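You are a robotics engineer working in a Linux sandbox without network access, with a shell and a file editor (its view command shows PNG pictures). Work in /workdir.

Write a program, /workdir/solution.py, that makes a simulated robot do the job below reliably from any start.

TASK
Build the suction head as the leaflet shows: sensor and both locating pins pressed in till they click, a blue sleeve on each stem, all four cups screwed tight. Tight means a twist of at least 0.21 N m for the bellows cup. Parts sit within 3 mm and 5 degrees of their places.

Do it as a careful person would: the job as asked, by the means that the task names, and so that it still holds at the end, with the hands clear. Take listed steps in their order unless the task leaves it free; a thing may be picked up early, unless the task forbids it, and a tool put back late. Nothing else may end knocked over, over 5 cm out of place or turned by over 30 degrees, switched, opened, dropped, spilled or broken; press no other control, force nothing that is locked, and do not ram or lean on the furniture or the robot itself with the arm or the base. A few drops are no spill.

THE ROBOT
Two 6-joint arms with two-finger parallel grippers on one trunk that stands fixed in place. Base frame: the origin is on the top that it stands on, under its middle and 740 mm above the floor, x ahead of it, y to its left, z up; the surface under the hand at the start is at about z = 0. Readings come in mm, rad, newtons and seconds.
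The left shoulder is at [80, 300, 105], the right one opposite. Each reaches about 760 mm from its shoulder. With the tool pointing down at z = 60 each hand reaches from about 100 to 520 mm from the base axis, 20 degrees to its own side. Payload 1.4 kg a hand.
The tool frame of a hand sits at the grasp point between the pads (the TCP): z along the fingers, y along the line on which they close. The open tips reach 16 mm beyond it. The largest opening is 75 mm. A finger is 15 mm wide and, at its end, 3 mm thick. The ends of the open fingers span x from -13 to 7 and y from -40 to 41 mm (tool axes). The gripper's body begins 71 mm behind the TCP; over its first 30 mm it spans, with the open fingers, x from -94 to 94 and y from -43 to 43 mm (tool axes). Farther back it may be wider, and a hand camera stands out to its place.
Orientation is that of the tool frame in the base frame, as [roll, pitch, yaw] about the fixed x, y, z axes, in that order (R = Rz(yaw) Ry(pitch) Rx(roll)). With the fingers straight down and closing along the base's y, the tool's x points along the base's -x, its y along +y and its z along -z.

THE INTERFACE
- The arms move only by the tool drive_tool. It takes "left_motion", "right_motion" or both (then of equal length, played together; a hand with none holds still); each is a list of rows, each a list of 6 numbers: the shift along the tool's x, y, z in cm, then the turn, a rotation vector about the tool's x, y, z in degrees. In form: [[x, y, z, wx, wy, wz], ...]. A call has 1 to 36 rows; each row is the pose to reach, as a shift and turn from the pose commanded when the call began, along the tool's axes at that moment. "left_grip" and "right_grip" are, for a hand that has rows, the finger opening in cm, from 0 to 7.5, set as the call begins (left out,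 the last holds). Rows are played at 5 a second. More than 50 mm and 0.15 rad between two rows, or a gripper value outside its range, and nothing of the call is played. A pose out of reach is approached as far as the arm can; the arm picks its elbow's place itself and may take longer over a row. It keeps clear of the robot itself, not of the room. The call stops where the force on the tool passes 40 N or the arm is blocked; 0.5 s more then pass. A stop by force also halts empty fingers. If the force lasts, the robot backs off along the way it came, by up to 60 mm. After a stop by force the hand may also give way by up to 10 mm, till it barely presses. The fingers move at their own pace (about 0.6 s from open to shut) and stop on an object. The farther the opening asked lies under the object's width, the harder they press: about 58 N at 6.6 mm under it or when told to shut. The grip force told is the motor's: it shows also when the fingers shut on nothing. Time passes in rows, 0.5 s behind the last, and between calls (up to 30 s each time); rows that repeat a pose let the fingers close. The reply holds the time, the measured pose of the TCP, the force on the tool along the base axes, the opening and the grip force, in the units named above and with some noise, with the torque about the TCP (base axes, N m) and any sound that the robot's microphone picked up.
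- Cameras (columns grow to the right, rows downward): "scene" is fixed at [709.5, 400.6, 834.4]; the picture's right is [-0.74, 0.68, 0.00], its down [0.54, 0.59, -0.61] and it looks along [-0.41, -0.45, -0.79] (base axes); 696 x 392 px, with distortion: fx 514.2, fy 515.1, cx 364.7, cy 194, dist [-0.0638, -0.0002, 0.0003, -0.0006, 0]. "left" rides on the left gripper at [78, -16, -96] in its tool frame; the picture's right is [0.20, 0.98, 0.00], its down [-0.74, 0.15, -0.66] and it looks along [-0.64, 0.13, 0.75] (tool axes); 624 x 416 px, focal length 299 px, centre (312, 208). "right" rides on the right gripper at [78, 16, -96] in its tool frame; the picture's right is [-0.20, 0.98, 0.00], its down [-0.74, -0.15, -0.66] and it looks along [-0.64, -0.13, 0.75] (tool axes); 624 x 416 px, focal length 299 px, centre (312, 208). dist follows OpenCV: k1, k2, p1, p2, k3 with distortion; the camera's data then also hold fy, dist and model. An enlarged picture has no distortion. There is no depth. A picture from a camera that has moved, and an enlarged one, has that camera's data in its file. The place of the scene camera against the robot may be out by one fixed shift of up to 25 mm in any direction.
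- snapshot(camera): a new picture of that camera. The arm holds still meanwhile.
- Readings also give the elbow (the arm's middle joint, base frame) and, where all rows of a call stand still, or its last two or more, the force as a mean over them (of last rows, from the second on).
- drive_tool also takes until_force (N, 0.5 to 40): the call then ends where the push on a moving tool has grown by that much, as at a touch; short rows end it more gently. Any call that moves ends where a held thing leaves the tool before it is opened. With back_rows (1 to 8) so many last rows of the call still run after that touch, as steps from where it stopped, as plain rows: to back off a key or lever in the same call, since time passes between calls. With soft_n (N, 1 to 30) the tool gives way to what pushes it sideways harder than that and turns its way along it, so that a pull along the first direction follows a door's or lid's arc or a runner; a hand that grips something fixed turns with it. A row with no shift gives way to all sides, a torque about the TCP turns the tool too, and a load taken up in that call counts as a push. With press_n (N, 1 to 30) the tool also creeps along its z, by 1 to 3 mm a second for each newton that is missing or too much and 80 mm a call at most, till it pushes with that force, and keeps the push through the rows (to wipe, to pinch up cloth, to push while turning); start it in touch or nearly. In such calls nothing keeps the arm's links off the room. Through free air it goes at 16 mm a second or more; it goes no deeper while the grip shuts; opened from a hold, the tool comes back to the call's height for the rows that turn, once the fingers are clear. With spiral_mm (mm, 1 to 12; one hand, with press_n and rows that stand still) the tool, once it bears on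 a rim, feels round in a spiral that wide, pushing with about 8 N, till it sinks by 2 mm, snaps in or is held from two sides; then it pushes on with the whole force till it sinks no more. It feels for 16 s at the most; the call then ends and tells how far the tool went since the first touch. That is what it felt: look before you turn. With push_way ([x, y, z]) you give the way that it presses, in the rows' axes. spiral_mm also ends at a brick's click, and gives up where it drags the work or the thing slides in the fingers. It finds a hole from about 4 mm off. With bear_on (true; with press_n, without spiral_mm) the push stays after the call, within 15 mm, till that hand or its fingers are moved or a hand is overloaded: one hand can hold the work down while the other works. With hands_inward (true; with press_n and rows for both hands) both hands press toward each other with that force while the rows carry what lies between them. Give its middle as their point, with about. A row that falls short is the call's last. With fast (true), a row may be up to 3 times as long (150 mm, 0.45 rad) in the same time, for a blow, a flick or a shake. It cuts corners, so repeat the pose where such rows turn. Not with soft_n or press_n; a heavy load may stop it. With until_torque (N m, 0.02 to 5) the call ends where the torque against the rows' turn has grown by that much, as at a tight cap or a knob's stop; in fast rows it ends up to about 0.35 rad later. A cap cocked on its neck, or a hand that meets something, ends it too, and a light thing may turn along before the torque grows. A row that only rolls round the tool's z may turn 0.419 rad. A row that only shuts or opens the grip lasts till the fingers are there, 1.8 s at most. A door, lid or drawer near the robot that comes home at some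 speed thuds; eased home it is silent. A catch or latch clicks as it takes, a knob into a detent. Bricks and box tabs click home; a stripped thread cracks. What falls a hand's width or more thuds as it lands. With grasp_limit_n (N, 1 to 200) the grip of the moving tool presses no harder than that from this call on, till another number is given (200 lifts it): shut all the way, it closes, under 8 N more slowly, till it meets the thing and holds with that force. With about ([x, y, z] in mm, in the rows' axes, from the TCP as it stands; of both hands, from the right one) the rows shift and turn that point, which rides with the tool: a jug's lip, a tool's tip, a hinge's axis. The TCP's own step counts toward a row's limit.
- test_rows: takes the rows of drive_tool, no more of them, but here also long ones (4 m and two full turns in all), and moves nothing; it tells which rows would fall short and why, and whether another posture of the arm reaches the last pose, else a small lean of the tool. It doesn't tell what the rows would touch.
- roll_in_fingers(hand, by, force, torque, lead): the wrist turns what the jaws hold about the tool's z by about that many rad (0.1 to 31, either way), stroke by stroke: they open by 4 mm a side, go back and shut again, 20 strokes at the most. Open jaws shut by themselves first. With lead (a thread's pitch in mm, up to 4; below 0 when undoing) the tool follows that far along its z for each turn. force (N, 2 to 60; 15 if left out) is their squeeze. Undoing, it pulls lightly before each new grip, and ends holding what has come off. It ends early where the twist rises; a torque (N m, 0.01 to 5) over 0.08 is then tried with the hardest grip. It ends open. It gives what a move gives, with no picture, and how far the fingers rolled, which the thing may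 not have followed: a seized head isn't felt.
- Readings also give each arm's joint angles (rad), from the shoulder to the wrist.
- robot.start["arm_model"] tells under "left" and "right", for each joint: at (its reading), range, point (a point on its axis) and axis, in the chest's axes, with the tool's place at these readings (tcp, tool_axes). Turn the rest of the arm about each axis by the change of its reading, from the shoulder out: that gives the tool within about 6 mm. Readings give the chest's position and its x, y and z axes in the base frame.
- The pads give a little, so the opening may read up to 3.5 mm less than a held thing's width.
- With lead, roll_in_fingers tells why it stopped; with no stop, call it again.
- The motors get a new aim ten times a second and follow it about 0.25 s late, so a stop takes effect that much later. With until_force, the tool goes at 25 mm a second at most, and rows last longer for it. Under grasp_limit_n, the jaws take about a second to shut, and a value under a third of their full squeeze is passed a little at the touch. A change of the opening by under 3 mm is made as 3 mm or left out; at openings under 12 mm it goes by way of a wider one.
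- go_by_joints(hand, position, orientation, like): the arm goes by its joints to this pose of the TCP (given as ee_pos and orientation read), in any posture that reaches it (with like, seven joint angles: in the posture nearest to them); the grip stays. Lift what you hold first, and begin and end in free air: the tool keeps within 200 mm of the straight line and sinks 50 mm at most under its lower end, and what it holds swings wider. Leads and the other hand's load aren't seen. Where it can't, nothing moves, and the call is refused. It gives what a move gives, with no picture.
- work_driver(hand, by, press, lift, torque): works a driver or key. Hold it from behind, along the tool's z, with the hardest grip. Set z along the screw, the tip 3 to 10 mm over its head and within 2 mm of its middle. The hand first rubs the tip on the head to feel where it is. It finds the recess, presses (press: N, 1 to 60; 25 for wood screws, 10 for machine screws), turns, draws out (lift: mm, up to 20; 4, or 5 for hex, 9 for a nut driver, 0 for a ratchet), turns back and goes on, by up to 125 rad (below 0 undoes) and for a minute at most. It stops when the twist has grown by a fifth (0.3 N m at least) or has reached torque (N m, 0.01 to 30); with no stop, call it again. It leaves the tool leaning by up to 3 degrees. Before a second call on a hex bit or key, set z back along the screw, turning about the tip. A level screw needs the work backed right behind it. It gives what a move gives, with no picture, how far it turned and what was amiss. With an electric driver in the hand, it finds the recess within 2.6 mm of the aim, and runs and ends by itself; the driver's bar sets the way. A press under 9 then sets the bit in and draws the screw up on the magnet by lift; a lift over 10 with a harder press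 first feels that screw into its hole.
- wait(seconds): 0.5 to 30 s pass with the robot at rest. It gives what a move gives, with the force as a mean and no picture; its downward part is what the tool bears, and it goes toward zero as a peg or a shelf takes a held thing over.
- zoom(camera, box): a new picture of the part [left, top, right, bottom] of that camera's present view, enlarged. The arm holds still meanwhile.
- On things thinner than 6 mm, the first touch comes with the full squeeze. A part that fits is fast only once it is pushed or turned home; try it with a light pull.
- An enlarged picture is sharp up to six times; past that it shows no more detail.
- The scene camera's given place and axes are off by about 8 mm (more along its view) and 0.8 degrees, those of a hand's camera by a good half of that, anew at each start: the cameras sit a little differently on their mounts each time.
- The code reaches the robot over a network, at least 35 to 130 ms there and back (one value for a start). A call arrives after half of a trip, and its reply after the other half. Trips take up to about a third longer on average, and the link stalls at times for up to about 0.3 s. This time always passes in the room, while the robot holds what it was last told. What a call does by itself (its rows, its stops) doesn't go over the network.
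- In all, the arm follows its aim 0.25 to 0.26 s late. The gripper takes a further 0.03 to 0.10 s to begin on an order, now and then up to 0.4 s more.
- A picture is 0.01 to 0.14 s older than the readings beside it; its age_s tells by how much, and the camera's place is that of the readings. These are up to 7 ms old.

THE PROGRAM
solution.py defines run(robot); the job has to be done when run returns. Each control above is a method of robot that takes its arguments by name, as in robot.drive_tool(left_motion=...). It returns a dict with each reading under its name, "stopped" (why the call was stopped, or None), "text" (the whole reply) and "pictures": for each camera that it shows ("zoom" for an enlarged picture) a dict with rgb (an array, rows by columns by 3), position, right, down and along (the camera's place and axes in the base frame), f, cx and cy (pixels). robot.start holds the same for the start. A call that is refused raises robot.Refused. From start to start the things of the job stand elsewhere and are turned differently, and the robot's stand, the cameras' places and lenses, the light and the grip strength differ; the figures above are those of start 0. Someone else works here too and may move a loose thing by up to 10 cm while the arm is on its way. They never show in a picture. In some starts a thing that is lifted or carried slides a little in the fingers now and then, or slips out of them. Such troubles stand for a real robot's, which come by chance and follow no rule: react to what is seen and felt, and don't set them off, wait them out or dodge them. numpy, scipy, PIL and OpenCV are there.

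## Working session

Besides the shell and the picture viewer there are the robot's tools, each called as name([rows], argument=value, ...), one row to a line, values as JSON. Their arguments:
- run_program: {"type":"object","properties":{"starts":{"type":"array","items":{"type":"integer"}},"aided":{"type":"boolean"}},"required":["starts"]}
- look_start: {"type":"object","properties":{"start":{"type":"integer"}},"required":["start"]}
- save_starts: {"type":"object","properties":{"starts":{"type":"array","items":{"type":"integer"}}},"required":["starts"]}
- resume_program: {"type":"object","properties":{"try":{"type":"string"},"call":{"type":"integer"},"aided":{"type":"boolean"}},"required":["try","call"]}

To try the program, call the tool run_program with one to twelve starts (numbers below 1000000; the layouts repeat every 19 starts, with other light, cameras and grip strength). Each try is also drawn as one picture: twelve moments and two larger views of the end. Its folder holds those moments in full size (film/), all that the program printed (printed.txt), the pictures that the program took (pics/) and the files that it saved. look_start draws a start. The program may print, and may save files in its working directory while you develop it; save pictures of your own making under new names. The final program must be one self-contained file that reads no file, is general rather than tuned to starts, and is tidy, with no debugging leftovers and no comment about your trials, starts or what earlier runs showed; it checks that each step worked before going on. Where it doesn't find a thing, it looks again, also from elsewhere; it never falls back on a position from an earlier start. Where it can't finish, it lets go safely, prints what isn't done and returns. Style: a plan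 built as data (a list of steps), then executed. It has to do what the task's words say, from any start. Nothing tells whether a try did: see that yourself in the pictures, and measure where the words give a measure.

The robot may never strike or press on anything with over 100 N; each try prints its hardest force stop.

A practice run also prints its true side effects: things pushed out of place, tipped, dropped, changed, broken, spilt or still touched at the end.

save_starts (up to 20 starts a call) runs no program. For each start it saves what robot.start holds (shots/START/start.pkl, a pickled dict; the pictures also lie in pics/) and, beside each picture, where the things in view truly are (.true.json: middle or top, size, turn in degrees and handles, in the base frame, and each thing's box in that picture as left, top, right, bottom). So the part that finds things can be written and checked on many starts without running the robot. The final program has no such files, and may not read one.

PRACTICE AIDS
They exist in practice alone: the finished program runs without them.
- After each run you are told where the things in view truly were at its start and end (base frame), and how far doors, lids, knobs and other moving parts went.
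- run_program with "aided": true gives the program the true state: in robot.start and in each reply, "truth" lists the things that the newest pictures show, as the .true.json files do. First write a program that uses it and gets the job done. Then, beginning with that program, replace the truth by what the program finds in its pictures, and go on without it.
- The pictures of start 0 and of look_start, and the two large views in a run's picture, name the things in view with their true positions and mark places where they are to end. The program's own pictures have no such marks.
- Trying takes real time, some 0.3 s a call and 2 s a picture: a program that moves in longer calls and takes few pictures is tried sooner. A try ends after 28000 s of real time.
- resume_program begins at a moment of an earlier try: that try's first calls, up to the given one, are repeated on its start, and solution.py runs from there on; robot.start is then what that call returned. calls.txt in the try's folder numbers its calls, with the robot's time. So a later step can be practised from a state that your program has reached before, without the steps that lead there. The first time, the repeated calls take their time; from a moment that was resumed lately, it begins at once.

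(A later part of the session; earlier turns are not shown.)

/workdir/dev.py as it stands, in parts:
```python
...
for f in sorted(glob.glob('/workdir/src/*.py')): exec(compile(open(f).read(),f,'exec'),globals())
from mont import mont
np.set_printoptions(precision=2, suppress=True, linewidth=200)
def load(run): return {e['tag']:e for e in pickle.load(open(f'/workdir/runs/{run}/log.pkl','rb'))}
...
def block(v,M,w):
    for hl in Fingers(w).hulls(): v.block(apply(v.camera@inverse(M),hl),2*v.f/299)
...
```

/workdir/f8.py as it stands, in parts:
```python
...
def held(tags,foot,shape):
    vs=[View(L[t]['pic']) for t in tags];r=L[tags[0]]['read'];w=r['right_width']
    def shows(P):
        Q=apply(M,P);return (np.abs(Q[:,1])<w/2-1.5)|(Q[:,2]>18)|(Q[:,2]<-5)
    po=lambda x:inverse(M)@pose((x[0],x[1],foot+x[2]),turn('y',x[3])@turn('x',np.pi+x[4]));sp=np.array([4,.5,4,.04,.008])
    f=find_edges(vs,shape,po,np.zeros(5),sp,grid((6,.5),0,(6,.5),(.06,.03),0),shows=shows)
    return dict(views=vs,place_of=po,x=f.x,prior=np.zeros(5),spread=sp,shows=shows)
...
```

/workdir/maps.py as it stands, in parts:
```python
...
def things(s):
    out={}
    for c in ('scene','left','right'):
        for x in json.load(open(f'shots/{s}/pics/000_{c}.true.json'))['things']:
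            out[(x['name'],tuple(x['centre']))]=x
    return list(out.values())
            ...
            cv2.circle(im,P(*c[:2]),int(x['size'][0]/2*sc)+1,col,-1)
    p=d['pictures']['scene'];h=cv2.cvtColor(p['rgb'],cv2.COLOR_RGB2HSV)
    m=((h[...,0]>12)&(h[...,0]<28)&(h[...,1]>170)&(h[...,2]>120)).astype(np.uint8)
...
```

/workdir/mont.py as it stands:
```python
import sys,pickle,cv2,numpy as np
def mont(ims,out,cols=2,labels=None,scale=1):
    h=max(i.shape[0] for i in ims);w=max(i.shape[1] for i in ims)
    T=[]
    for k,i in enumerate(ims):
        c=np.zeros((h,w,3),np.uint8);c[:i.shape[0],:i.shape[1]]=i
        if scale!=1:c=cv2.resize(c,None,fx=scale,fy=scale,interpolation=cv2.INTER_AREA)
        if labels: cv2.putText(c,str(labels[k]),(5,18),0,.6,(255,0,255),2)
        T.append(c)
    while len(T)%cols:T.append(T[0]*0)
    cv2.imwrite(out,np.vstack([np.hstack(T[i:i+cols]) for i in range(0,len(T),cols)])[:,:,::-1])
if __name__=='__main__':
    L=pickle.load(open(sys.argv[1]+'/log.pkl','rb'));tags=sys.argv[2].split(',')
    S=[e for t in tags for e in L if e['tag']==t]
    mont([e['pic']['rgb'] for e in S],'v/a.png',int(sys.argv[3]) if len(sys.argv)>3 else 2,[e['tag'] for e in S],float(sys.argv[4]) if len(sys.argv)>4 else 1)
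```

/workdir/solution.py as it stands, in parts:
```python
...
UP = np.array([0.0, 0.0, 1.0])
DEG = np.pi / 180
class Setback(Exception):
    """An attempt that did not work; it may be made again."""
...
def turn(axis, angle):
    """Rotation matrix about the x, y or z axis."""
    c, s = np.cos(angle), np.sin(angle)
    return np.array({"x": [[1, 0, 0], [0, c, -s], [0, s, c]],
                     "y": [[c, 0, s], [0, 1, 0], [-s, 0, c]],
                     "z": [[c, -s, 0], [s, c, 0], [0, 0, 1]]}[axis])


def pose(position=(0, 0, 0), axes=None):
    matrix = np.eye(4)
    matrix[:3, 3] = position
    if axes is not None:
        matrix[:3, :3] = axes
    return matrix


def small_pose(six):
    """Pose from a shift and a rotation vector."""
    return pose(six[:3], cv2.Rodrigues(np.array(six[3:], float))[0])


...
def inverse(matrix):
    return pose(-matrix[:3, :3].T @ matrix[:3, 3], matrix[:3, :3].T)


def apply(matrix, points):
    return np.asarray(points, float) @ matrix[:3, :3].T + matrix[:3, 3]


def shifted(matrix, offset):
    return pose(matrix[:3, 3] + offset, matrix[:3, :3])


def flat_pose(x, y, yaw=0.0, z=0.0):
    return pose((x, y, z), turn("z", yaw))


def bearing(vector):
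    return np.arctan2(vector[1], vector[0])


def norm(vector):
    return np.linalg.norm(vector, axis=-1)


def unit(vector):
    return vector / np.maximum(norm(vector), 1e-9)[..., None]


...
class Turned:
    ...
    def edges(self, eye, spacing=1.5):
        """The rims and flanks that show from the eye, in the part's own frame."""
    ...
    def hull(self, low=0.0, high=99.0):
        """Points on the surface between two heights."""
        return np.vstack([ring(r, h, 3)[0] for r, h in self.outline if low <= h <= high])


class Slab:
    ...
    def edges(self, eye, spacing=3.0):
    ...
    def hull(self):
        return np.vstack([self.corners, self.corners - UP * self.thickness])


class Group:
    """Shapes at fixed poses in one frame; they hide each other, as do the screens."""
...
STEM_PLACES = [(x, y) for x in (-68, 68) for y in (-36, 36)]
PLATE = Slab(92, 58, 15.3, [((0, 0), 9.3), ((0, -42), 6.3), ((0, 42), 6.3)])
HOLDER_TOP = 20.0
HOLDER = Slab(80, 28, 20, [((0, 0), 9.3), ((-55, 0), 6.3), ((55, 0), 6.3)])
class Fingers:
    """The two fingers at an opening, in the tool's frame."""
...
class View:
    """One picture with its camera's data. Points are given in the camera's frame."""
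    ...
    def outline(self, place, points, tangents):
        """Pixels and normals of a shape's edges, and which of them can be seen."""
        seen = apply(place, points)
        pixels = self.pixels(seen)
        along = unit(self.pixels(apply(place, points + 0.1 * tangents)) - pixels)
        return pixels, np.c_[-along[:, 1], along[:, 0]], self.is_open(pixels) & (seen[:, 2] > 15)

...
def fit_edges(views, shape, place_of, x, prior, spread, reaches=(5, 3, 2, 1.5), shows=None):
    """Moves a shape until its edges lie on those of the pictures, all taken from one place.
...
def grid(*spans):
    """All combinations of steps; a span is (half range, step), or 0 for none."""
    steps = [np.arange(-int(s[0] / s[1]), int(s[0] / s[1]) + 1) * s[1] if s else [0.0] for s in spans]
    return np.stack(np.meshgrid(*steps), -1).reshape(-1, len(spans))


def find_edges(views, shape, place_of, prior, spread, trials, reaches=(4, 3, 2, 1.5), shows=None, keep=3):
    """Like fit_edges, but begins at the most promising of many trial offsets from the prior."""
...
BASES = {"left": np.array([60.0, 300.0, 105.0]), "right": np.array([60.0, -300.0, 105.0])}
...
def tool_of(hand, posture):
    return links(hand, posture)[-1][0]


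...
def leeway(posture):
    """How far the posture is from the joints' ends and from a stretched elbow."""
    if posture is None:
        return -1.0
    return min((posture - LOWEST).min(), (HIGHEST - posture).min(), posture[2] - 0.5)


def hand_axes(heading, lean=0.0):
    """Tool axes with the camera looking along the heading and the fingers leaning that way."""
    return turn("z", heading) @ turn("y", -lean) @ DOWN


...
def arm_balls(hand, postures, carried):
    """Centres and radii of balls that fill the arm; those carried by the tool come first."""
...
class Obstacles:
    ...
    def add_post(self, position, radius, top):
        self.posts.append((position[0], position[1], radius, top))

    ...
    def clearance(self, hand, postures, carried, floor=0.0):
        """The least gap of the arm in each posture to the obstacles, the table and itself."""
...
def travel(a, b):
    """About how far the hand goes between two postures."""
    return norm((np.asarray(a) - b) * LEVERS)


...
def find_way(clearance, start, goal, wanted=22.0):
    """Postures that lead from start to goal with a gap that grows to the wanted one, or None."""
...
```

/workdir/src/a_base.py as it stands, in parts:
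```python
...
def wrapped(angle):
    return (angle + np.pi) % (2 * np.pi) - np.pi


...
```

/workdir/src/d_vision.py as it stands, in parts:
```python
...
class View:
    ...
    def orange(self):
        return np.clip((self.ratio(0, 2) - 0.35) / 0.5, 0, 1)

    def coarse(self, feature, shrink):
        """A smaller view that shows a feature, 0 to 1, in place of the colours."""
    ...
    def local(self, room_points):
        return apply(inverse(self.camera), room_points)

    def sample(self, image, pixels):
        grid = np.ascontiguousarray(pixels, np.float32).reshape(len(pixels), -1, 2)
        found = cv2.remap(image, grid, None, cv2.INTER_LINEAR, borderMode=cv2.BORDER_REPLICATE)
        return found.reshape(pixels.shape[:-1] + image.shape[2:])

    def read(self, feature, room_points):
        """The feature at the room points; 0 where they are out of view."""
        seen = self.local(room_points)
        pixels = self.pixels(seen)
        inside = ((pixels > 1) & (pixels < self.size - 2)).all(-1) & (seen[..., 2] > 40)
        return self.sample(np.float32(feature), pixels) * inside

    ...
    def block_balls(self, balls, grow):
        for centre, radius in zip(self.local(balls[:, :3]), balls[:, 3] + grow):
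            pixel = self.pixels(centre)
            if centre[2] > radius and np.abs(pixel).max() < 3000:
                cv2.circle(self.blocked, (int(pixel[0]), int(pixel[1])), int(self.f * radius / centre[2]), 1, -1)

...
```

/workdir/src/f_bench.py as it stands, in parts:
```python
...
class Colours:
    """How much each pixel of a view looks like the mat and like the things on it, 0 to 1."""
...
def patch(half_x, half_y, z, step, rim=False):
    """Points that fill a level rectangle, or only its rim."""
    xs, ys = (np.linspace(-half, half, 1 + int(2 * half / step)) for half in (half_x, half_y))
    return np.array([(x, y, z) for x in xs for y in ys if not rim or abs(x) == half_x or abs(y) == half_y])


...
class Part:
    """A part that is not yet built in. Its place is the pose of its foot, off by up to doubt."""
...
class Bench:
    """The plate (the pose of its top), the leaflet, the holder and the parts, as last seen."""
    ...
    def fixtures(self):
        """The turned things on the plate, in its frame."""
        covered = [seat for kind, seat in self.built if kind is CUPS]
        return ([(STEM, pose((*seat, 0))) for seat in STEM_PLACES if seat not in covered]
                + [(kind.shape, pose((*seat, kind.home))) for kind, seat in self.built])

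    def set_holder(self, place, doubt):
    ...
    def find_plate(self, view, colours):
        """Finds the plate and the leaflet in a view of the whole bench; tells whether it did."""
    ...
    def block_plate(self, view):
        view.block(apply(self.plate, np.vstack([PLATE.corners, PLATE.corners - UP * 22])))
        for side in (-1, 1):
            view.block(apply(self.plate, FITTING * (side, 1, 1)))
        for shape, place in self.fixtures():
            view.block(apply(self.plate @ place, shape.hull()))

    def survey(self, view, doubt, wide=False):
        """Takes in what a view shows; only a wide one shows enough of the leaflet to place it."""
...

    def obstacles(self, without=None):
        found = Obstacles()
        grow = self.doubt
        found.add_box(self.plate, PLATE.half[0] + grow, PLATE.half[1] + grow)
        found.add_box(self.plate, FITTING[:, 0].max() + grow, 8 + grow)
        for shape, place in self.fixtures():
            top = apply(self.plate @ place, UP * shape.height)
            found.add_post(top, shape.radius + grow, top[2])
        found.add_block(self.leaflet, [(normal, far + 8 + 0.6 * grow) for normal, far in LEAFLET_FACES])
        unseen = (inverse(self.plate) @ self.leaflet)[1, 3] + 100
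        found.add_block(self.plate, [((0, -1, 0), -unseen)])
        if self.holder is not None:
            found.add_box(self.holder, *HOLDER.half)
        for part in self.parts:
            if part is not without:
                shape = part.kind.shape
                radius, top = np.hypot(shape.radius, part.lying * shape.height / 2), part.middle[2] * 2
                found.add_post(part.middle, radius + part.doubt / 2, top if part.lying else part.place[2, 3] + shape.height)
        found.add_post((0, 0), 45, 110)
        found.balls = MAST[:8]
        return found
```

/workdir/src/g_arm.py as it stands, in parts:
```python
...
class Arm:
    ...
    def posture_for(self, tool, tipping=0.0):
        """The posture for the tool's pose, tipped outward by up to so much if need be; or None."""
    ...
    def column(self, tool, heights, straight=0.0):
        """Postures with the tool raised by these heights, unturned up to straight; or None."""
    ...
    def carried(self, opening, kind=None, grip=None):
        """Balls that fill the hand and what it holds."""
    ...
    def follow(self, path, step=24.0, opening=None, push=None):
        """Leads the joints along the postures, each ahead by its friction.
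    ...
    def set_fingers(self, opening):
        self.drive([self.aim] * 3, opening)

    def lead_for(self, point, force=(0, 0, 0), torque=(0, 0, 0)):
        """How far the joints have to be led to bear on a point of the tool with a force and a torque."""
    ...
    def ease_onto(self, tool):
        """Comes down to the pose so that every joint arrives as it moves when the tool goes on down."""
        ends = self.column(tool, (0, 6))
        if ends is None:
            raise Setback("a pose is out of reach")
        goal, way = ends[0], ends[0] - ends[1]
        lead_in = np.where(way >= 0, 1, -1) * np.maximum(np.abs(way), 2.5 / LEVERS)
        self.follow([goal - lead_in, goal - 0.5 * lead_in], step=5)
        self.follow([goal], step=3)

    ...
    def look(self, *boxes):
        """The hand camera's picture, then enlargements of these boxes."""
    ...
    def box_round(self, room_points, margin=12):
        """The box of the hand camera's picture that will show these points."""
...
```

```bash
cd /workdir && cat > src/h_work.py <<'E'


# ---------------------------------------------------------------- the robot at the bench

FLOOR = 62.0
LEANS = np.array([0, 10, 20, 28, 36, 43, -14]) * DEG
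GRIP_POINT = np.array([1.0, 0, 11.0])


def grip_for(kind, lean):
    """The pose in the tool's frame of a standing part that is taken with this lean."""
    axes = hand_axes(0, lean)
    return inverse(pose(UP * (kind.hold + 4 * abs(np.sin(lean))) - axes @ GRIP_POINT, axes))


def perch(swing):
    """A high, drawn-in posture from which the hand camera overlooks the bench."""
    return np.array([swing, -0.1, 1.75, 1.3, 0, 0])


class Cell:
    """Both arms and the bench: getting about, looking round and measuring."""

    def __init__(self, robot):
        self.robot, self.bench = robot, Bench()
        self.arms = [Arm(robot, hand) for hand in BASES]
        self.homes = {arm: perch(arm.read[0]) for arm in self.arms}
        self.scene_fault = np.eye(4)
        self.busy = None

    # -- getting about

    def obstacles(self, arm, without=None):
        found = self.bench.obstacles(without)
        for other in self.arms:
            if other is not arm:
                centres, radii = arm_balls(other.hand, self.homes[other], other.carried(OPEN))
                balls = np.c_[centres[0], radii] if other is self.busy else other.balls()
                found.balls = np.vstack([found.balls, balls[balls[:, 3] > 9]])
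        return found

    def load(self, arm):
        return arm.carried(max(arm.width, arm.opening), arm.held and arm.held.kind, arm.grip)

    def rise(self, arm, height=None):
        """Lifts the hand by the height, or until it and what it holds are over the things on the table."""
        if height is None:
            balls = self.load(arm)
            height = FLOOR + 12 - (apply(tool_of(arm.hand, arm.posture), balls[:, :3])[:, 2] - balls[:, 3]).min()
        heights = np.linspace(0, height, 2 + int(abs(height) / 8))[1:]
        while height > 1 and len(heights):
            path = arm.column(arm.tool, heights, straight=-8)
            if path is not None:
                return arm.follow(path, step=12)
            heights = heights[:-1]

    def go(self, arm, goal, opening=None):
        """Moves through free air."""
        if self.busy not in (None, arm):
            idle, self.busy = self.busy, None
            self.go(idle, self.homes[idle])
        self.busy = arm
        self.rise(arm)
        obstacles, balls = self.obstacles(arm), self.load(arm)
        if opening is not None and opening > arm.width:
            balls = np.vstack([balls, arm.carried(opening)])
        for wanted in (22, 10):
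            way = find_way(lambda q: obstacles.clearance(arm.hand, q, balls, FLOOR), arm.posture, goal, wanted)
            if way is not None:
                return arm.follow(way[1:], opening=opening)
        raise Setback(f"the {arm.hand} arm finds no free way")

    def perches(self, arm):
        ahead = bearing(self.bench.plate[:3, 3] - BASES[arm.hand])
        postures = [perch(np.clip(ahead + k * 0.62, -1.7, 1.7)) for k in (-2, -1, 0, 1, 2)]
        gaps = self.obstacles(arm).clearance(arm.hand, np.array(postures), self.load(arm), FLOOR)
        return [posture for posture, gap in zip(postures, gaps) if gap > 25] or [self.homes[arm]]

    # -- looking round

    def block_robot(self, view, arms, grow):
        view.block_balls(MAST, grow)
        for arm in self.arms:
            view.block(patch(38 + grow, 102 + grow, 0, 70) + BASES[arm.hand] * (1, 1, 0))
        for arm in arms:
            view.block_balls(arm.balls(), grow)

    def scene_view(self, picture=None):
        view = View(picture or self.robot.snapshot(camera="scene")["pictures"]["scene"])
        view.camera = view.told @ self.scene_fault
        self.block_robot(view, self.arms, 5)
        return view

    def hand_views(self, arm, *boxes):
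        views = arm.look(*boxes)
        for view in views:
            self.block_robot(view, [other for other in self.arms if other is not arm], 8)
        return views

    def survey_from_above(self):
        self.bench.survey(self.scene_view(), 7.0, wide=True)

    def survey_by_hand(self, arm, view):
        if arm.held:
            view.block(apply(arm.tool @ arm.grip, arm.held.kind.shape.hull() * 1.2))
        self.bench.survey(view, 5.0 if arm.sightings else 20.0)

    def search(self, is_found):
        """Looks over the bench from more and more places until the thing is found."""
        self.survey_from_above()
        for arm in sorted(self.arms, key=lambda a: a is not self.busy):
            for posture in self.perches(arm):
                if is_found():
                    return
                self.go(arm, posture)
                self.survey_from_above()
                self.survey_by_hand(arm, self.hand_views(arm)[0])

    def get_ready(self):
        """Finds the plate, calibrates the arm nearer to it and the scene camera, and surveys the bench."""
        view = self.scene_view(self.robot.start["pictures"]["scene"])
        for arm in self.arms * 2:
            if self.bench.find_plate(view, Colours(view)):
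                break
            arm.follow([self.homes[arm]])
            view = self.scene_view()
        else:
            raise Setback("the plate and the leaflet are not to be seen")
        main, other = sorted(self.arms, key=lambda arm: norm(self.bench.plate[:3, 3] - BASES[arm.hand]))
        guess = self.bench.plate
        self.go(other, self.homes[other])
        self.calibrate(main)
        self.bench.doubt = 0.0
        self.step_aside(main)
        self.calibrate_scene_camera(guess)
        self.survey_from_above()

    def step_aside(self, arm):
        """Perches the arm where it hides least of the plate and its surroundings from the scene camera."""
        def hidden(posture):
            view = View(self.robot.start["pictures"]["scene"])
            centres, radii = arm_balls(arm.hand, posture, arm.carried(OPEN))
            view.block_balls(np.c_[centres[0], radii], 10)
            return sum(view.read(view.blocked, apply(self.bench.plate, points)).mean()
                       for points in (patch(100, 65, 0, 20), patch(350, 180, -40, 35)))

        self.go(arm, min(self.perches(arm), key=hidden))

    def calibrate_scene_camera(self, guess):
        """Finds the scene camera's true pose from the plate, which it had shown at the guess."""
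        plate, whole = self.bench.plate, self.scene_view()
        pixels = whole.pixels(whole.local(apply(guess, PLATE.hull() * 1.25)))
        box = np.clip([*pixels.min(0), *pixels.max(0)], 0, np.tile(whole.size, 2)).astype(int).tolist()
        close = self.scene_view(self.robot.zoom(camera="scene", box=box)["pictures"]["zoom"])
        x = np.r_[(plate - guess)[:3, 3] @ whole.told[:3, :3], 0, 0, 0]
        self.scene_fault, spread = small_pose(x), np.array([14, 14, 14, 0.008, 0.008, 0.008])

        def place_of(y):
            return inverse(whole.told @ small_pose(y)) @ plate

        x = fit_edges([whole], PLATE, place_of, x, np.zeros(6), spread, (3, 3, 2)).x
        fit = fit_edges([close], PLATE, place_of, x, np.zeros(6), spread, (6, 4, 3, 2))
        log('scene', fit.x[:3], fit.x[3:] / DEG, fit.share)  #DEV
        if fit.share > 0.4:
            self.scene_fault = small_pose(fit.x)

    # -- measuring

    def calibration_postures(self, arm, count):
        """Postures that show the plate and differ from each other as much as they can."""
        centre, postures = self.bench.plate[:3, 3], []
        ahead = bearing(centre - BASES[arm.hand])
        for heading, lean, back, height in itertools.product(
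                ahead + np.arange(-90, 91, 30) * DEG, (0, 0.2, 0.4), (30, 90, 150, 220), (70, 105)):
            tool = pose(centre - turn("z", heading)[:, 0] * back + UP * height, hand_axes(heading, lean))
            seen, posture = unit(apply(inverse(tool @ arm.mount), centre)), arm.posture_for(tool)
            if posture is not None and abs(seen[0]) < 0.3 and -0.42 < seen[1] < -0.08:
                postures.append(posture)
        if not postures:
            raise Setback(f"the {arm.hand} hand cannot get a view of the plate")
        postures = np.array(postures)
        gaps = self.obstacles(arm).clearance(arm.hand, postures, arm.carried(OPEN), FLOOR)
        postures, chosen = postures[gaps >= min(15, np.median(gaps))], []
        away = -travel(postures, np.median(postures, 0))
        for _ in range(count):
            chosen.append(postures[away.argmax()])
            away = np.min([travel(postures, posture) for posture in chosen], 0)
        return chosen

    def calibrate(self, arm):
        """Shows the plate to the hand camera from several postures."""
        for posture in self.calibration_postures(arm, 12):
            self.go(arm, posture, OPEN)
            views = self.hand_views(arm)
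            if arm.mount_fits:
                self.sight_plate(arm, views, rough=len(arm.sightings) < 3)
            if len(arm.sightings) >= 5:
                return
        if len(arm.sightings) < 3:
            raise Setback(f"the {arm.hand} hand's camera does not make out the plate")

    def sight_plate(self, arm, views, rough=False):
        """The plate's pose as these views show it, or None. It also goes into the arm's calibration."""
        expected = inverse(views[0].camera) @ self.bench.plate
        screens = [(arm.held.kind.shape, inverse(self.bench.plate) @ arm.tool @ arm.grip)] if arm.held else []
        shape = Group([(PLATE, np.eye(4))] + self.bench.fixtures(), screens)
        x, spread = np.zeros(6), np.array([20, 20, 12, 0.05, 0.05, 0.06] if rough else [3, 3, 2, 0.01, 0.01, 0.01])

        def place_of(y):
            return expected @ small_pose(y)

        if rough:
            x = find_edges([views[0].coarse(views[0].orange(), 3)], PLATE, place_of, x, spread,
                           grid((45, 3), (45, 3), (14, 7), 0, 0, (0.12, 0.04)), (5, 4, 3, 2)).x
            fit = fit_edges(views[:1], shape, place_of, x, np.zeros(6), spread, (6, 4, 3, 2))
        else:
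            fit = find_edges(views[:1], shape, place_of, x, spread, grid((6, 1), (6, 1), (3, 3), 0, 0, 0), (4, 3, 2), keep=2)
        fit = fit_edges(views, shape, place_of, fit.x, np.zeros(6), spread, (2, 1.5))
        log('  plate', fit.x[:3], fit.x[3:] / DEG, fit.share, fit.count, show=(views, shape, fit))  #DEV
        if fit.share < (0.7 if rough else 0.5) or fit.count < 60:
            return None
        seen = views[0].camera @ fit.place
        if not arm.held or len(arm.sightings) < 14:
            arm.sightings.append((arm.read, fit.place))
            alone = not any(other.sightings for other in self.arms if other is not arm)
            found = arm.calibrate(self.bench.plate, (30, 30, 0.1) if alone else (0.5, 0.5, 0.002))
            self.bench.plate = found if alone else self.bench.plate
            for view in views:
                view.camera = arm.tool @ arm.mount
            seen = views[0].camera @ fit.place
        return seen

    def sight_part(self, arm, part):
        """Measures where a loose part stands; tells whether it was made out."""
        shape, bench = part.kind.shape, self.bench
        views = self.hand_views(arm, arm.box_round(apply(part.place, shape.hull()), 12 + 2 * part.doubt))
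        back, reach = inverse(views[0].camera), 4 + 2.5 * part.doubt
        if part.slot is not None:
            group = Group([(HOLDER, np.eye(4))] + [(p.kind.shape, pose((p.slot, 0, -HOLDER_DEPTH)))
                                                   for p in bench.parts if p.slot is not None],
                          [(PLATE, inverse(bench.holder) @ bench.plate)])
            fit = find_edges(views[:1], group, lambda x: back @ bench.holder @ flat_pose(x[0], x[1], x[3], x[2]),
                             np.zeros(4), np.array([reach, reach, 2, 0.08]),
                             grid((reach, 1), (reach, 1), (3, 3), (0.012 * part.doubt, 0.02)),
                             shows=lambda points: apply(views[0].camera, points)[:, 2] > 0)
            log('  holder', fit.x, fit.share, fit.count, show=(views, group, fit))  #DEV
            if fit.share < 0.4:
                return self.lost_sight(arm, views[0])
            bench.set_holder(views[0].camera @ fit.place, 2.0)
            reach = 2.0
        low = HOLDER_TOP + 1 if part.slot is not None else -9
        fit = find_edges(views, shape, lambda x: back @ shifted(part.place, x[:3]), np.zeros(3),
                         np.array([reach, reach, 1.5]), grid((reach, 0.6), (reach, 0.6), (2, 2)),
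                         shows=lambda points: apply(views[0].camera, points)[:, 2] > low)
        log('  part', part.kind.name, part.place[:3, 3], fit.x, fit.share, fit.count, show=(views, shape, fit))  #DEV
        if fit.share < 0.5:
            return self.lost_sight(arm, views[0])
        part.place, part.doubt = views[0].camera @ fit.place, 1.0
        self.survey_by_hand(arm, views[0])
        return True

    def lost_sight(self, arm, view):
        self.survey_by_hand(arm, view)
        return False

    def sight_grip(self, arm, views):
        """Measures how the part sits in the fingers."""
        def shows(points):
            x, y, z = apply(arm.mount, points).T
            return (np.abs(y) < arm.width / 2 - 1.5) | (z > Fingers.TIP + 2) | (z < -8)

        shape, hold = arm.held.kind.shape, pose(UP * arm.held.kind.hold)
        hidden = [view.blocked for view in views]
        for view in views:
            view.blocked = np.zeros_like(view.blocked)
        fit = find_edges(views[::-1], shape, lambda x: inverse(arm.mount) @ arm.grip @ hold @ small_pose(np.r_[x, 0]) @ inverse(hold),
                         np.zeros(5), np.array([3, 0.4, 3, 0.008, 0.05]),
                         grid((7, 0.5), 0, (8, 0.5), 0, (0.12, 0.03)), shows=shows)
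        for view, blocked in zip(views, hidden):
            view.blocked = blocked
        log('  grip', fit.x[:3], fit.x[3:] / DEG, fit.share, fit.count, show=(views, shape, fit))  #DEV
        if fit.share < 0.45:
            return False
        arm.grip = arm.mount @ fit.place
        return True
E
cat > src/i_job.py <<'E'


# ---------------------------------------------------------------- taking and fitting parts

HOVER = 3.0


@dataclass
class Grasp:
    cost: float
    arm: Arm
    part: Part
    grip: np.ndarray
    heading: float
    opening: float

    def tool(self):
        return flat_pose(*self.part.place[:2, 3], self.heading, self.part.place[2, 3]) @ inverse(self.grip)


def strain(gap, posture):
    """How awkward a posture is that keeps this gap."""
    return 12 / max(gap, 0.5) + 10 * max(0.15 - leeway(posture), 0) + 0.15 * abs(posture[5])


class Job(Cell):
    """The steps of the work."""

    def headings(self, arm, position, step=12):
        return bearing(position - BASES[arm.hand]) + np.arange(-120, 121, step) * DEG

    def best_grasp(self, arm, part, lean, obstacles):
        """The easiest way to take the part with this lean, or None."""
        options, grip = [], grip_for(part.kind, lean)
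        for heading in self.headings(arm, part.place[:3, 3]):
            grasp = Grasp(0.0, arm, part, grip, heading, 0.0)
            path = arm.column(grasp.tool(), (0, 15, 35, 60, 85), straight=15)
            for play in (14, 8) if path is not None else ():
                gap = obstacles.clearance(arm.hand, np.array(path), arm.carried(part.kind.width + play)).min()
                if gap > 2:
                    cost = strain(gap, path[0]) + 6 / play + 3 * abs(lean)
                    options.append(Grasp(cost, arm, part, grip, heading, part.kind.width + play))
        return min(options, key=lambda grasp: grasp.cost, default=None)

    def seat_strains(self, arm, step, grip, headings):
        """How awkward it is at each heading to fit a part held thus; infinite where it can't be done."""
        kind, obstacles = step.kind, self.obstacles(arm, step.seat)
        position, balls = apply(self.bench.plate, (*step.seat, kind.home)), arm.carried(kind.width + 9)
        rise, strains = kind.mouth - kind.home + HOVER + 6, []
        for heading in headings:
            tool = pose(position, turn("z", heading)) @ inverse(grip)
            path = arm.column(tool, (0, rise, rise + 25), straight=rise)
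            gap = -1 if path is None else obstacles.clearance(arm.hand, np.array(path), balls[balls[:, 3] > 2.5]).min()
            strains.append(strain(gap, path[1]) if gap > 3 else np.inf)
        return np.array(strains)

    def best_heading(self, arm, step, grip):
        """The cost of fitting a part held thus, the heading to do it at, and how far the hand can turn from it."""
        headings = self.headings(arm, apply(self.bench.plate, (*step.seat, 0)), 8)[::-1]
        strains = self.seat_strains(arm, step, grip, headings)
        if step.kind is not CUPS:
            return strains.min(), headings[strains.argmin()], 0.0
        spans = [(first, last) for first, last in itertools.combinations(range(len(headings)), 2)
                 if 4 <= last - first <= 18]
        costs = [strains[first:last + 1].max() + 30 / (last - first) for first, last in spans]
        first, last = spans[int(np.argmin(costs))]
        return min(costs), headings[first], headings[first] - headings[last]

    def choose(self, step):
        """The best grasp on a part for the step, and whether the part can go straight to its seat."""
        options = []
        for arm in self.arms:
            parts = [part for part in self.bench.parts
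                     if part.kind is step.kind and norm((part.middle - BASES[arm.hand])[:2]) < 700]
            for lean in LEANS if parts else ():
                fitting = self.best_heading(arm, step, grip_for(step.kind, lean))[0]
                if step.kind in (SLEEVES, CUPS):
                    fitting = fitting if abs(lean) < 21 * DEG else np.inf
                    direct, fitting = fitting < 20, min(fitting + 6 * abs(lean), 20)
                else:
                    direct = True
                for part in parts if fitting < np.inf else ():
                    grasp = self.best_grasp(arm, part, lean, self.obstacles(arm, part))
                    if grasp is not None:
                        cost = grasp.cost + fitting + 3 * part.failures + 4 * (not arm.sightings)
                        options.append((cost, grasp, direct))
        return min(options, key=lambda option: option[0], default=(None, None, None))[1:]

    # -- taking

    def take(self, grasp):
        """Measures the part from above, comes down round it, and lifts it."""
        arm, part = grasp.arm, grasp.part
        if not arm.sightings:
            self.calibrate(arm)
        lean = np.arcsin(-grasp.grip[0, 2])
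        height = FLOOR + 14 - grasp.tool()[2, 3] + Fingers.TIP
        over = arm.column(grasp.tool(), [max(height, 45)], straight=15)
        self.go(arm, over[0], grasp.opening)
        if not self.sight_part(arm, part) and not (part in self.bench.parts and self.sight_part(arm, part)):
            raise Setback(f"the {part.kind.name} is not where it was")
        for _ in range(3):
            grasp = self.check_grasp(grasp, lean)
            self.come_round(grasp)
            if not self.sight_part(arm, part):
                raise Setback(f"the {part.kind.name} is no longer between the fingers")
            if norm((grasp.tool() - arm.tool)[:3, 3]) < 1.6:
                break
        arm.set_fingers(0)
        log('  closed', arm.width, arm.force)  #DEV
        if abs(arm.width + 1.4 - part.kind.width) > 2:
            arm.set_fingers(grasp.opening)
            raise Setback(f"the fingers did not close on the {part.kind.name}")
        grip = inverse(arm.tool) @ flat_pose(*part.place[:2, 3], grasp.heading, part.place[2, 3])
        arm.held, arm.grip = part, shifted(grip, (0, -apply(grip, UP * part.kind.hold)[1], 0))
        self.bench.parts.remove(part)
        self.rise(arm)

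    def check_grasp(self, grasp, lean):
        """The grasp if it is still free now that the part has been measured, else the best one now."""
        arm, obstacles = grasp.arm, self.obstacles(grasp.arm, grasp.part)
        path = arm.column(grasp.tool(), (0, 15, 35, 60), straight=15)
        if path is None or obstacles.clearance(arm.hand, np.array(path), arm.carried(grasp.opening)).min() < 1:
            raise Setback(f"the {grasp.part.kind.name} cannot be taken this way")
        return grasp

    def come_round(self, grasp):
        arm, tool = grasp.arm, grasp.tool()
        height = (arm.tool - tool)[2, 3]
        if height > 20:
            path = arm.column(tool, np.linspace(height, 12, 2 + int(height / 10)), straight=15)
            if path is None:
                raise Setback("a pose is out of reach")
            arm.follow(path[:1], step=6)
            arm.follow(path[1:], step=10)
        arm.ease_onto(tool)

    # -- fitting

    def measure_at_seat(self, arm, step):
        """The pose of the seat's mouth, with the part's pose in the fingers measured afresh."""
        mouth = pose((*step.seat, step.kind.mouth))
        points = np.vstack([apply(arm.tool @ arm.grip, step.kind.shape.hull()),
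                            apply(self.bench.plate, patch(10, 10, 0, 20) + (*step.seat, 0))])
        views = self.hand_views(arm, arm.box_round(points))
        if not self.sight_grip(arm, views):
            raise Setback(f"the {step.kind.name} is not made out in the fingers")
        plate = self.sight_plate(arm, views)
        if plate is None:
            raise Setback("the plate is not made out")
        return plate @ mouth

    def line_up(self, arm, step):
        """Brings the held part to just over its seat; returns the pose of the seat's mouth."""
        cost, heading, _ = self.best_heading(arm, step, arm.grip)
        if cost == np.inf:
            raise Setback(f"the {step.kind.name} cannot be fitted as it is held")
        position = apply(self.bench.plate, (*step.seat, step.kind.mouth + HOVER))
        over = arm.column(pose(position, turn("z", heading)) @ inverse(arm.grip), [25], straight=6)
        self.go(arm, over[0])
        for attempt in range(6):
            mouth = self.measure_at_seat(arm, step)
            foot = inverse(mouth) @ arm.tool @ arm.grip
            log('  foot', foot[:3, 3], foot[:2, 2] / DEG)  #DEV
            if foot[2, 3] < HOVER + 2 and norm(foot[:2, 3]) < 0.35 + 0.1 * attempt and norm(foot[:2, 2]) < 1.2 * DEG:
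                break
            yaw = heading - bearing(mouth[:, 0])
            arm.ease_onto(mouth @ flat_pose(0, 0, yaw, HOVER) @ inverse(arm.grip))
            log('  landed', (inverse(mouth) @ arm.tool @ arm.grip)[:3, 3])  #DEV
        return mouth

    def depth(self, arm, mouth):
        return -(inverse(mouth) @ arm.tool @ arm.grip)[2, 3]

    def lower(self, arm, mouth, depth, force=0.0):
        """Leads the part's foot so deep under the mouth, and bears on it with a force."""
        way = depth - self.depth(arm, mouth)
        path = [arm.posture_for(shifted(arm.tool, -mouth[:3, 2] * part)) for part in np.linspace(0, way, 2 + int(abs(way) / 6))[1:]]
        if any(posture is None for posture in path):
            raise Setback("a pose is out of reach")
        arm.follow(path, step=3, push=arm.lead_for(arm.grip[:3, 3], -mouth[:3, 2] * force))
        log('  lowered', depth, force, (inverse(mouth) @ arm.tool @ arm.grip)[:3, 3], (inverse(mouth) @ arm.tool @ arm.grip)[:2, 2] / DEG, arm.force, arm.heard)  #DEV

    def let_go(self, arm):
        arm.follow([arm.posture])
        arm.set_fingers(arm.held.kind.width + 9)
        arm.held = arm.grip = None
E
cat > build.py <<'E'
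import glob,sys
src=''.join(open(f).read() for f in sorted(glob.glob('/workdir/src/*.py')))
if sys.argv[1:]==['final']: src=''.join(l for l in src.splitlines(True) if '#DEV' not in l)
else: src+=open('/workdir/devtail.py').read()+''.join(open(f).read() for f in sys.argv[1:])
open('/workdir/solution.py','w').write(src)
E
cat > devtail.py <<'E'

import time,pickle,traceback
np.set_printoptions(precision=2, suppress=True, linewidth=200)
LOG=[];SHOWN=[0];QUIET=[False];CALLS=[0]
def log(*a,show=None):
    s=' '.join(f'{x:.2f}' if isinstance(x,(float,np.floating)) else str(x) for x in a)
    if show is not None:
        views,shape,fit=show;SHOWN[0]+=1;s+=f' #{SHOWN[0]}';ims=[]
        for v in views:
            im=cv2.resize((255*(v.rgb/255.)**.7).astype(np.uint8),None,fx=1.5,fy=1.5,interpolation=cv2.INTER_CUBIC)
            P,T=shape.edges(inverse(fit.place)[:3,3]);px,n,ok=v.outline(fit.place,P,T)
            for u,k in zip((px+.5)*1.5-.5,ok):
                if abs(u).max()<5000: cv2.circle(im,(int(u[0]*16),int(u[1]*16)),8,(0,255,0) if k else (255,0,0),-1,cv2.LINE_AA,4)
            ims.append(im)
        cv2.imwrite(f'f{SHOWN[0]:03}.jpg',np.hstack(ims)[...,::-1],[1,85])
    LOG.append(f'[{CALLS[0]}] '+s)
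    if not QUIET[0] or not s.startswith(' '): print(s)
class Spy:
    def __init__(s,r): s.r=r;s.start=r.start;s.Refused=r.Refused;s.rec=[]
    def __getattr__(s,n):
        def f(**k):
            CALLS[0]+=1;o=getattr(s.r,n)(**k);s.rec.append((n,k,o));return o
        return f
def spied(main):
    def run(robot):
        spy=Spy(robot);t0=time.process_time()
        try: main(spy)
        except Exception: print(traceback.format_exc()[-900:]);LOG.append(traceback.format_exc())
        print('cpu',round(time.process_time()-t0),'calls',CALLS[0])
        open('log.txt','w').write('\n'.join(LOG));pickle.dump((robot.start,spy.rec),open('rec.pkl','wb'))
    return run
E
python - <<'E'
s=open('/workdir/src/f_bench.py').read()
s=s.replace('''    def obstacles(self, without=None):
''','''    def obstacles(self, without=None):
        """What the arms keep off, but for one part or what stands at one seat."""
''').replace('''            top = apply(self.plate @ place, UP * shape.height)
            found.add_post(top, shape.radius + grow, top[2])
''','''            top = apply(self.plate @ place, UP * shape.height)
            if tuple(place[:2, 3]) != without:
                found.add_post(top, shape.radius + grow, top[2])
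''')
open('/workdir/src/f_bench.py','w').write(s)
s=open('/workdir/dev.py').read()
s=s.replace("from mont import mont","from mont import mont\ndef log(*a,show=None): pass")
open('/workdir/dev.py','w').write(s)
E
cat > t3.py <<'E'
from dev import *
from maps import things
import time,types
Step=lambda k,s:types.SimpleNamespace(kind=k,seat=s)
PLAN=[Step(SENSORS,(0,0)),Step(PINS,(0,-42)),Step(PINS,(0,42))]+[Step(k,s) for k in(SLEEVES,CUPS) for s in STEM_PLACES]
for s in [int(a) for a in sys.argv[1:]] or range(19):
    d=pickle.load(open(f'shots/{s}/start.pkl','rb'));J=Job(types.SimpleNamespace(start=d));B=J.bench
    v=J.scene_view(d['pictures']['scene']);B.find_plate(v,Colours(v));T={(t['name'],tuple(np.round(np.array(t['centre'])/8))):t for t in things(s)+things(s+19)}.values();B.doubt=0
    for t in T:
        k={'spacer sleeve':SLEEVES,'bellows cup':CUPS}.get(t['name'])
        if k and all(norm(p.place[:2,3]-t['centre'][:2])>15 for p in B.parts):B.parts.append(Part(k,flat_pose(*t['centre'][:2]),1))
    pins=[np.array(t['centre']) for t in T if t['name']=='locating pin'];sen=[np.array(t['centre']) for t in T if t['name']=='part sensor'][0]
    B.set_holder(flat_pose(*sen[:2],bearing(pins[0]-sen),20),1)
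    v=J.scene_view(d['pictures']['scene']);c=Colours(v);B.block_plate(v);e=[t for t in T if t['name']=='leaflet']
    if e: sh=np.r_[np.array(e[0]['centre'][:2])-B.leaflet[:2,3],0];B.leaflet=shifted(B.leaflet,sh);B.plate=shifted(B.plate,sh*.8)
    for a in J.arms:a.read=J.homes[a]
    main=min(J.arms,key=lambda a:norm(B.plate[:3,3]-BASES[a.hand]));main.sightings=[1];o=[];t0=time.time()
    for st in PLAN:
        g,direct=J.choose(st)
        if g is None:o.append('NONE')
        else:
            c,h,sp=J.best_heading(g.arm,st,g.grip if direct else grip_for(st.kind,0)) if direct else J.best_heading(main,st,grip_for(st.kind,0))
            o.append(f"{g.arm.hand[0]}{np.arcsin(-g.grip[0,2])/DEG:.0f}{'' if direct else '*'}:{g.cost:.0f}/{c:.0f}"+(f'({sp/DEG:.0f})' if sp else ''));B.parts.remove(g.part)
        B.built.append((st.kind,st.seat))
    print(s,' '.join(o),f'{time.time()-t0:.0f}s')
E
python t3.py
```

```text
0 r-0:2/1 r-0:2/1 r-0:2/1 r-0:1/2 r-0:1/1 r-14:3/1 l-14:2/1 r20:2/2(128) r10:2/3(144) r36*:3/3(144) r43*:3/3(120) 9s
1 r-0:2/1 r-0:2/2 r-0:2/1 r-0:1/1 r-0:1/1 r-0:1/1 r-0:2/1 r-0:1/2(144) r-0:1/2(144) r-0:1/2(144) r-0:1/2(144) 8s
2 r-0:2/1 r-0:2/1 r20:3/1 r-0:1/1 r-0:1/1 r-0:1/1 r-0:1/1 r-0:1/2(144) r-0:1/3(136) r-0:2/2(144) r-0:3/3(144) 9s
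3 l-0:3/1 l-0:2/2 l20:3/1 l-0:1/1 l-0:1/1 l-0:2/1 l-0:3/1 l-0:1/2(136) l-0:1/3(144) l-0:1/2(136) l-0:1/3(144) 11s
4 l36:3/1 l28:3/1 r28:3/1 l-0:1/1 l-0:1/1 l-0:2/1 l-0:2/1 l-0:2/3(136) l-0:2/3(128) l-0:2/2(144) r10:2/4(120) 10s
5 r20:3/1 r-0:2/1 r28:3/1 r-0:1/1 r-0:1/1 r-0:1/1 NONE r-0:1/2(144) r-0:1/3(136) r-0:1/2(144) r-0:2/3(144) 9s
6 r20:3/1 r-0:2/1 r28:3/1 r-0:1/1 r-0:1/1 r-0:2/1 r-0:2/1 r-0:1/2(144) r-0:1/3(136) r-0:1/2(144) r-0:1/3(144) 9s
7 r10:2/1 r-0:2/1 r-0:2/1 r-0:1/1 r-0:1/1 r-0:1/1 r-0:1/1 r-0:1/2(144) r-0:1/3(136) r-0:1/2(144) r-0:1/3(144) 9s
8 r-0:2/1 r-0:2/1 r-0:2/1 r-0:1/1 r-0:1/1 r-0:1/1 r-0:1/1 r-0:1/2(144) r-0:1/3(136) r-0:1/2(144) r-0:3/3(144) 8s
9 r10:2/1 r-0:2/1 r20:3/1 r-0:1/1 r-0:1/1 r-0:1/1 r-0:2/1 r-0:1/2(144) r-0:1/3(136) r-0:1/2(144) r-0:1/3(144) 9s
10 r10:2/1 r-0:2/1 r20:3/1 r-0:1/1 r-0:1/1 r-0:2/1 l-14*:4/1 r-0:1/2(144) r-0:1/3(136) r-0:1/2(144) r20:2/2(144) 8s
11 r-0:2/1 r-0:2/1 r20:3/1 r-0:1/1 r-0:1/1 r-0:1/1 r-0:1/1 r-0:1/2(144) r-0:1/3(136) r-0:1/2(144) r-0:1/3(144) 9s
12 r10:2/1 r-0:2/1 r-0:2/1 r-0:1/1 r-0:1/1 r-0:1/1 l-0*:4/1 r-0:1/2(144) r-0:1/3(144) r-0:1/2(144) r-0:1/3(144) 9s
13 r28:3/1 r-14:3/1 r36:3/1 r-0:1/1 r-0:1/1 r-0:2/1 NONE r-0:1/2(144) r-0:1/3(144) r-0:1/2(144) r-0:1/3(144) 7s
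14 r-0:2/1 r-0:2/1 r20:3/1 r-0:1/1 r-0:1/1 r-0:1/1 NONE r-0:1/2(144) r-0:1/3(136) r-0:1/2(144) r-0:1/3(144) 9s
15 r-0:2/1 r-0:2/1 r20:3/1 r-0:1/1 r-0:1/1 r-0:1/1 r-0:1/1 r-0:1/2(144) r-0:1/3(136) r-0:1/2(144) r20:2/2(144) 9s
16 r28:3/1 r-0:2/1 r36:3/1 r-0:1/1 r-0:1/1 r-0:2/1 r-0:3/1 r-0:1/2(144) r-0:1/3(136) r-0:1/2(144) r10:2/3(144) 8s
17 r-0:2/1 r-0:2/1 r-0:2/1 r-0:1/1 r-0:1/1 r-0:1/1 r-0:1/1 r-0:1/2(144) r-0:1/3(144) r-0:1/2(128) r-0:1/2(144) 9s
18 l-0:2/1 l-0:2/1 l-0:2/1 l-0:1/1 l-0:1/1 l-0:1/1 l-0:1/1 l-0:1/2(136) l-0:1/2(144) l-0:1/2(144) NONE 8s
```

```bash
cd /workdir && cat >> src/i_job.py <<'E'

    def enter(self, arm, step):
        """Lines the part up and lowers it until its foot is in the seat."""
        for _ in range(5):
            mouth = self.line_up(arm, step)
            self.lower(arm, mouth, 5.0, force=1.0)
            if self.depth(arm, mouth) > 2.5:
                return mouth
            self.lower(arm, mouth, -8.0)
            arm.follow([arm.posture])
        raise Setback(f"the {step.kind.name} does not enter its seat")

    def press_in(self, arm, step):
        mouth = self.enter(arm, step)
        for force in (2, 6, 10, 15, 20, 25, 30):
            self.lower(arm, mouth, -step.kind.home, force)
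            if "snap" in arm.heard or "click" in arm.heard:
                return
        raise Setback(f"the {step.kind.name} does not click")

    def slide_on(self, arm, step):
        mouth = self.enter(arm, step)
        self.lower(arm, mouth, step.kind.mouth - 3)
        self.lower(arm, mouth, step.kind.mouth, 1.0)

    def screw_on(self, arm, step):
        mouth = self.line_up(arm, step)
        _, heading, span = self.best_heading(arm, step, arm.grip)
        self.lower(arm, mouth, 3.0, force=2.0)
        for stroke in range(12):
            for k in range(1, 5):
                foot = inverse(mouth) @ arm.tool @ arm.grip
                yaw = bearing(foot[:, 0])
                path = [arm.posture_for(mouth @ flat_pose(0, 0, a, foot[2, 3]) @ inverse(arm.grip)) for a in np.linspace(yaw, heading - bearing(mouth[:, 0]) - span * k / 4, 5)[1:]]
                arm.follow(path, step=24, push=arm.lead_for(arm.grip[:3, 3], -mouth[:3, 2] * 3))
                foot = inverse(mouth) @ arm.tool @ arm.grip
                log('  turn', stroke, foot[:3, 3], foot[:2, 2] / DEG, wrapped(bearing(foot[:, 0]) - (heading - bearing(mouth[:, 0]) - span * k / 4)) / DEG, arm.force, arm.torque, arm.heard)  #DEV
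                if abs(arm.torque[2]) > 0.25:
                    return
            z = foot[2, 3]
            arm.follow([arm.posture])
            arm.set_fingers(39)
            arm.follow([arm.posture_for(mouth @ flat_pose(0, 0, heading - bearing(mouth[:, 0]) - a, z) @ inverse(arm.grip)) for a in np.linspace(span, 0, 12)[1:]])
            arm.ease_onto(mouth @ flat_pose(0, 0, heading - bearing(mouth[:, 0]), z) @ inverse(arm.grip))
            arm.set_fingers(0)

    def do(self, step):
        grasp, direct = self.choose(step)
        if grasp is None:
            self.search(lambda: self.choose(step)[0] is not None)
            grasp, direct = self.choose(step)
        log(step.kind.name, step.seat, grasp.arm.hand, grasp.part.place[:3, 3], 'lean', np.arcsin(-grasp.grip[0, 2]) / DEG, 'heading', grasp.heading / DEG, direct)  #DEV
        self.take(grasp)
        step.fix(self, grasp.arm, step)
        self.let_go(grasp.arm)
        self.bench.built.append((step.kind, step.seat))
        self.rise(grasp.arm, step.kind.shape.height + 4)
E
cat > src/k_run.py <<'E'


# ---------------------------------------------------------------- the plan

@dataclass(frozen=True)
class Step:
    kind: Kind
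    seat: tuple
    fix: object


PLAN = ([Step(SENSORS, (0, 0), Job.press_in)]
        + [Step(PINS, (0, y), Job.press_in) for y in (-42, 42)]
        + [Step(SLEEVES, seat, Job.slide_on) for seat in STEM_PLACES]
        + [Step(CUPS, seat, Job.screw_on) for seat in STEM_PLACES])


def run(robot):
    job = Job(robot)
    job.get_ready()
    log('plate', job.bench.plate[:3, 3], bearing(job.bench.plate[:, 0]) / DEG, [a.faults * np.repeat([1000, 1, 1000], [6, 3, 3]) for a in job.arms if a.sightings], [(p.kind.name[:3], *p.place[:2, 3].astype(int).tolist()) for p in job.bench.parts])  #DEV
    for step in PLAN[:8]:
        job.do(step)
E
echo 'run=spied(run)' > dv.py; python build.py dv.py
```

```text
(no output)
```

run_program(starts=[1])

```text
start 1: the program ran to its end; ended at 9 s after 4 calls; force stops 0; side effects: none; picture: runs/009_start1/film.png
truly, at the start (base frame, mm): spacer sleeve middle [245.0, -185.0, 11.0], turned -81.0 degrees; spacer sleeve middle [172.0, -136.0, 11.0], turned -111.0 degrees; spacer sleeve middle [320.0, -530.0, 11.0], turned -102.0 degrees; spacer sleeve middle [255.0, -426.0, 11.0], turned -53.0 degrees; bellows cup middle [366.0, -139.0, 19.0], turned 153.0 degrees; bellows cup middle [379.0, 14.0, 19.0], turned 179.0 degrees; bellows cup middle [177.0, -436.0, 19.0], turned -159.0 degrees; bellows cup middle [211.0, -547.0, 19.0], turned 164.0 degrees; locating pin middle [418.0, -363.0, 37.0], turned 162.0 degrees; locating pin middle [384.0, -468.0, 37.0], turned 162.0 degrees; part sensor middle [401.0, -416.0, 36.0], turned 162.0 degrees; pin holder middle [401.0, -416.0, 10.0], turned -108.0 degrees
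truly, at the end (base frame, mm): spacer sleeve middle [245.0, -185.0, 11.0], turned -81.0 degrees; spacer sleeve middle [172.0, -136.0, 11.0], turned -111.0 degrees; spacer sleeve middle [320.0, -530.0, 11.0], turned -102.0 degrees; spacer sleeve middle [255.0, -426.0, 11.0], turned -53.0 degrees; bellows cup middle [366.0, -139.0, 19.0], turned 153.0 degrees; bellows cup middle [379.0, 14.0, 19.0], turned 179.0 degrees; bellows cup middle [177.0, -436.0, 19.0], turned -159.0 degrees; bellows cup middle [211.0, -547.0, 19.0], turned 164.0 degrees; locating pin middle [418.0, -363.0, 37.0], turned 162.0 degrees; locating pin middle [384.0, -468.0, 37.0], turned 162.0 degrees; part sensor middle [401.0, -416.0, 36.0], turned 162.0 degrees; pin holder middle [401.0, -416.0, 10.0], turned -108.0 degrees; leaflet middle [582.0, -183.0, 133.0], turned -94.0 degrees
^^^^^^^^^^^^^^^^^^^^^^^^^^^^^^^^^^^^^^^
                   grid((45, 3), (45, 3), (14, 7), 0, 0, (0.12, 0.04)), (5, 4, 3, 2)).x
                   ^^^^^^^^^^^^^^^^^^^^^^^^^^^^^^^^^^^^^^^^^^^^^^^^^^^^^^^^^^^^^^^^^^
  File "solution.py", line 443, in find_edges
    score = view.edge_score(moved, normals[chosen]).mean(1)
            ~~~~~~~~~~~~~~~^^^^^^^^^^^^^^^^^^^^^^^^
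  File "solution.py", line 361, in edge_score
    uu, uv, vv = np.moveaxis(self.sample(self.slopes, pixels), -1, 0)
                             ~~~~~~~~~~~^^^^^^^^^^^^^^^^^^^^^
  File "solution.py", line 318, in sample
    found = cv2.remap(image, grid, None, cv2.INTER_LINEAR, borderMode=cv2.BORDER_REPLICATE)
cv2.error: OpenCV(4.12.0) /io/opencv/modules/imgproc/src/imgwarp.cpp:1713: error: (-215:Assertion failed) dst.cols < SHRT_MAX && dst.rows < SHRT_MAX && src.cols < SHRT_MAX && src.rows < SHRT_MAX in function 'remap'


cpu 1 calls 4
```

```bash
cd /workdir && python - <<'E'
s=open('/workdir/src/d_vision.py').read()
s=s.replace('''        grid = np.ascontiguousarray(pixels, np.float32).reshape(len(pixels), -1, 2)
        found = cv2.remap(image, grid, None, cv2.INTER_LINEAR, borderMode=cv2.BORDER_REPLICATE)
''','''        table = np.ascontiguousarray(pixels, np.float32).reshape(len(pixels), -1, 2)
        found = np.concatenate([cv2.remap(image, table[k:k + 30000], None, cv2.INTER_LINEAR,
                                          borderMode=cv2.BORDER_REPLICATE) for k in range(0, len(table), 30000)])
''')
open('/workdir/src/d_vision.py','w').write(s)
E
python build.py dv.py
```

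```text
(no output)
```

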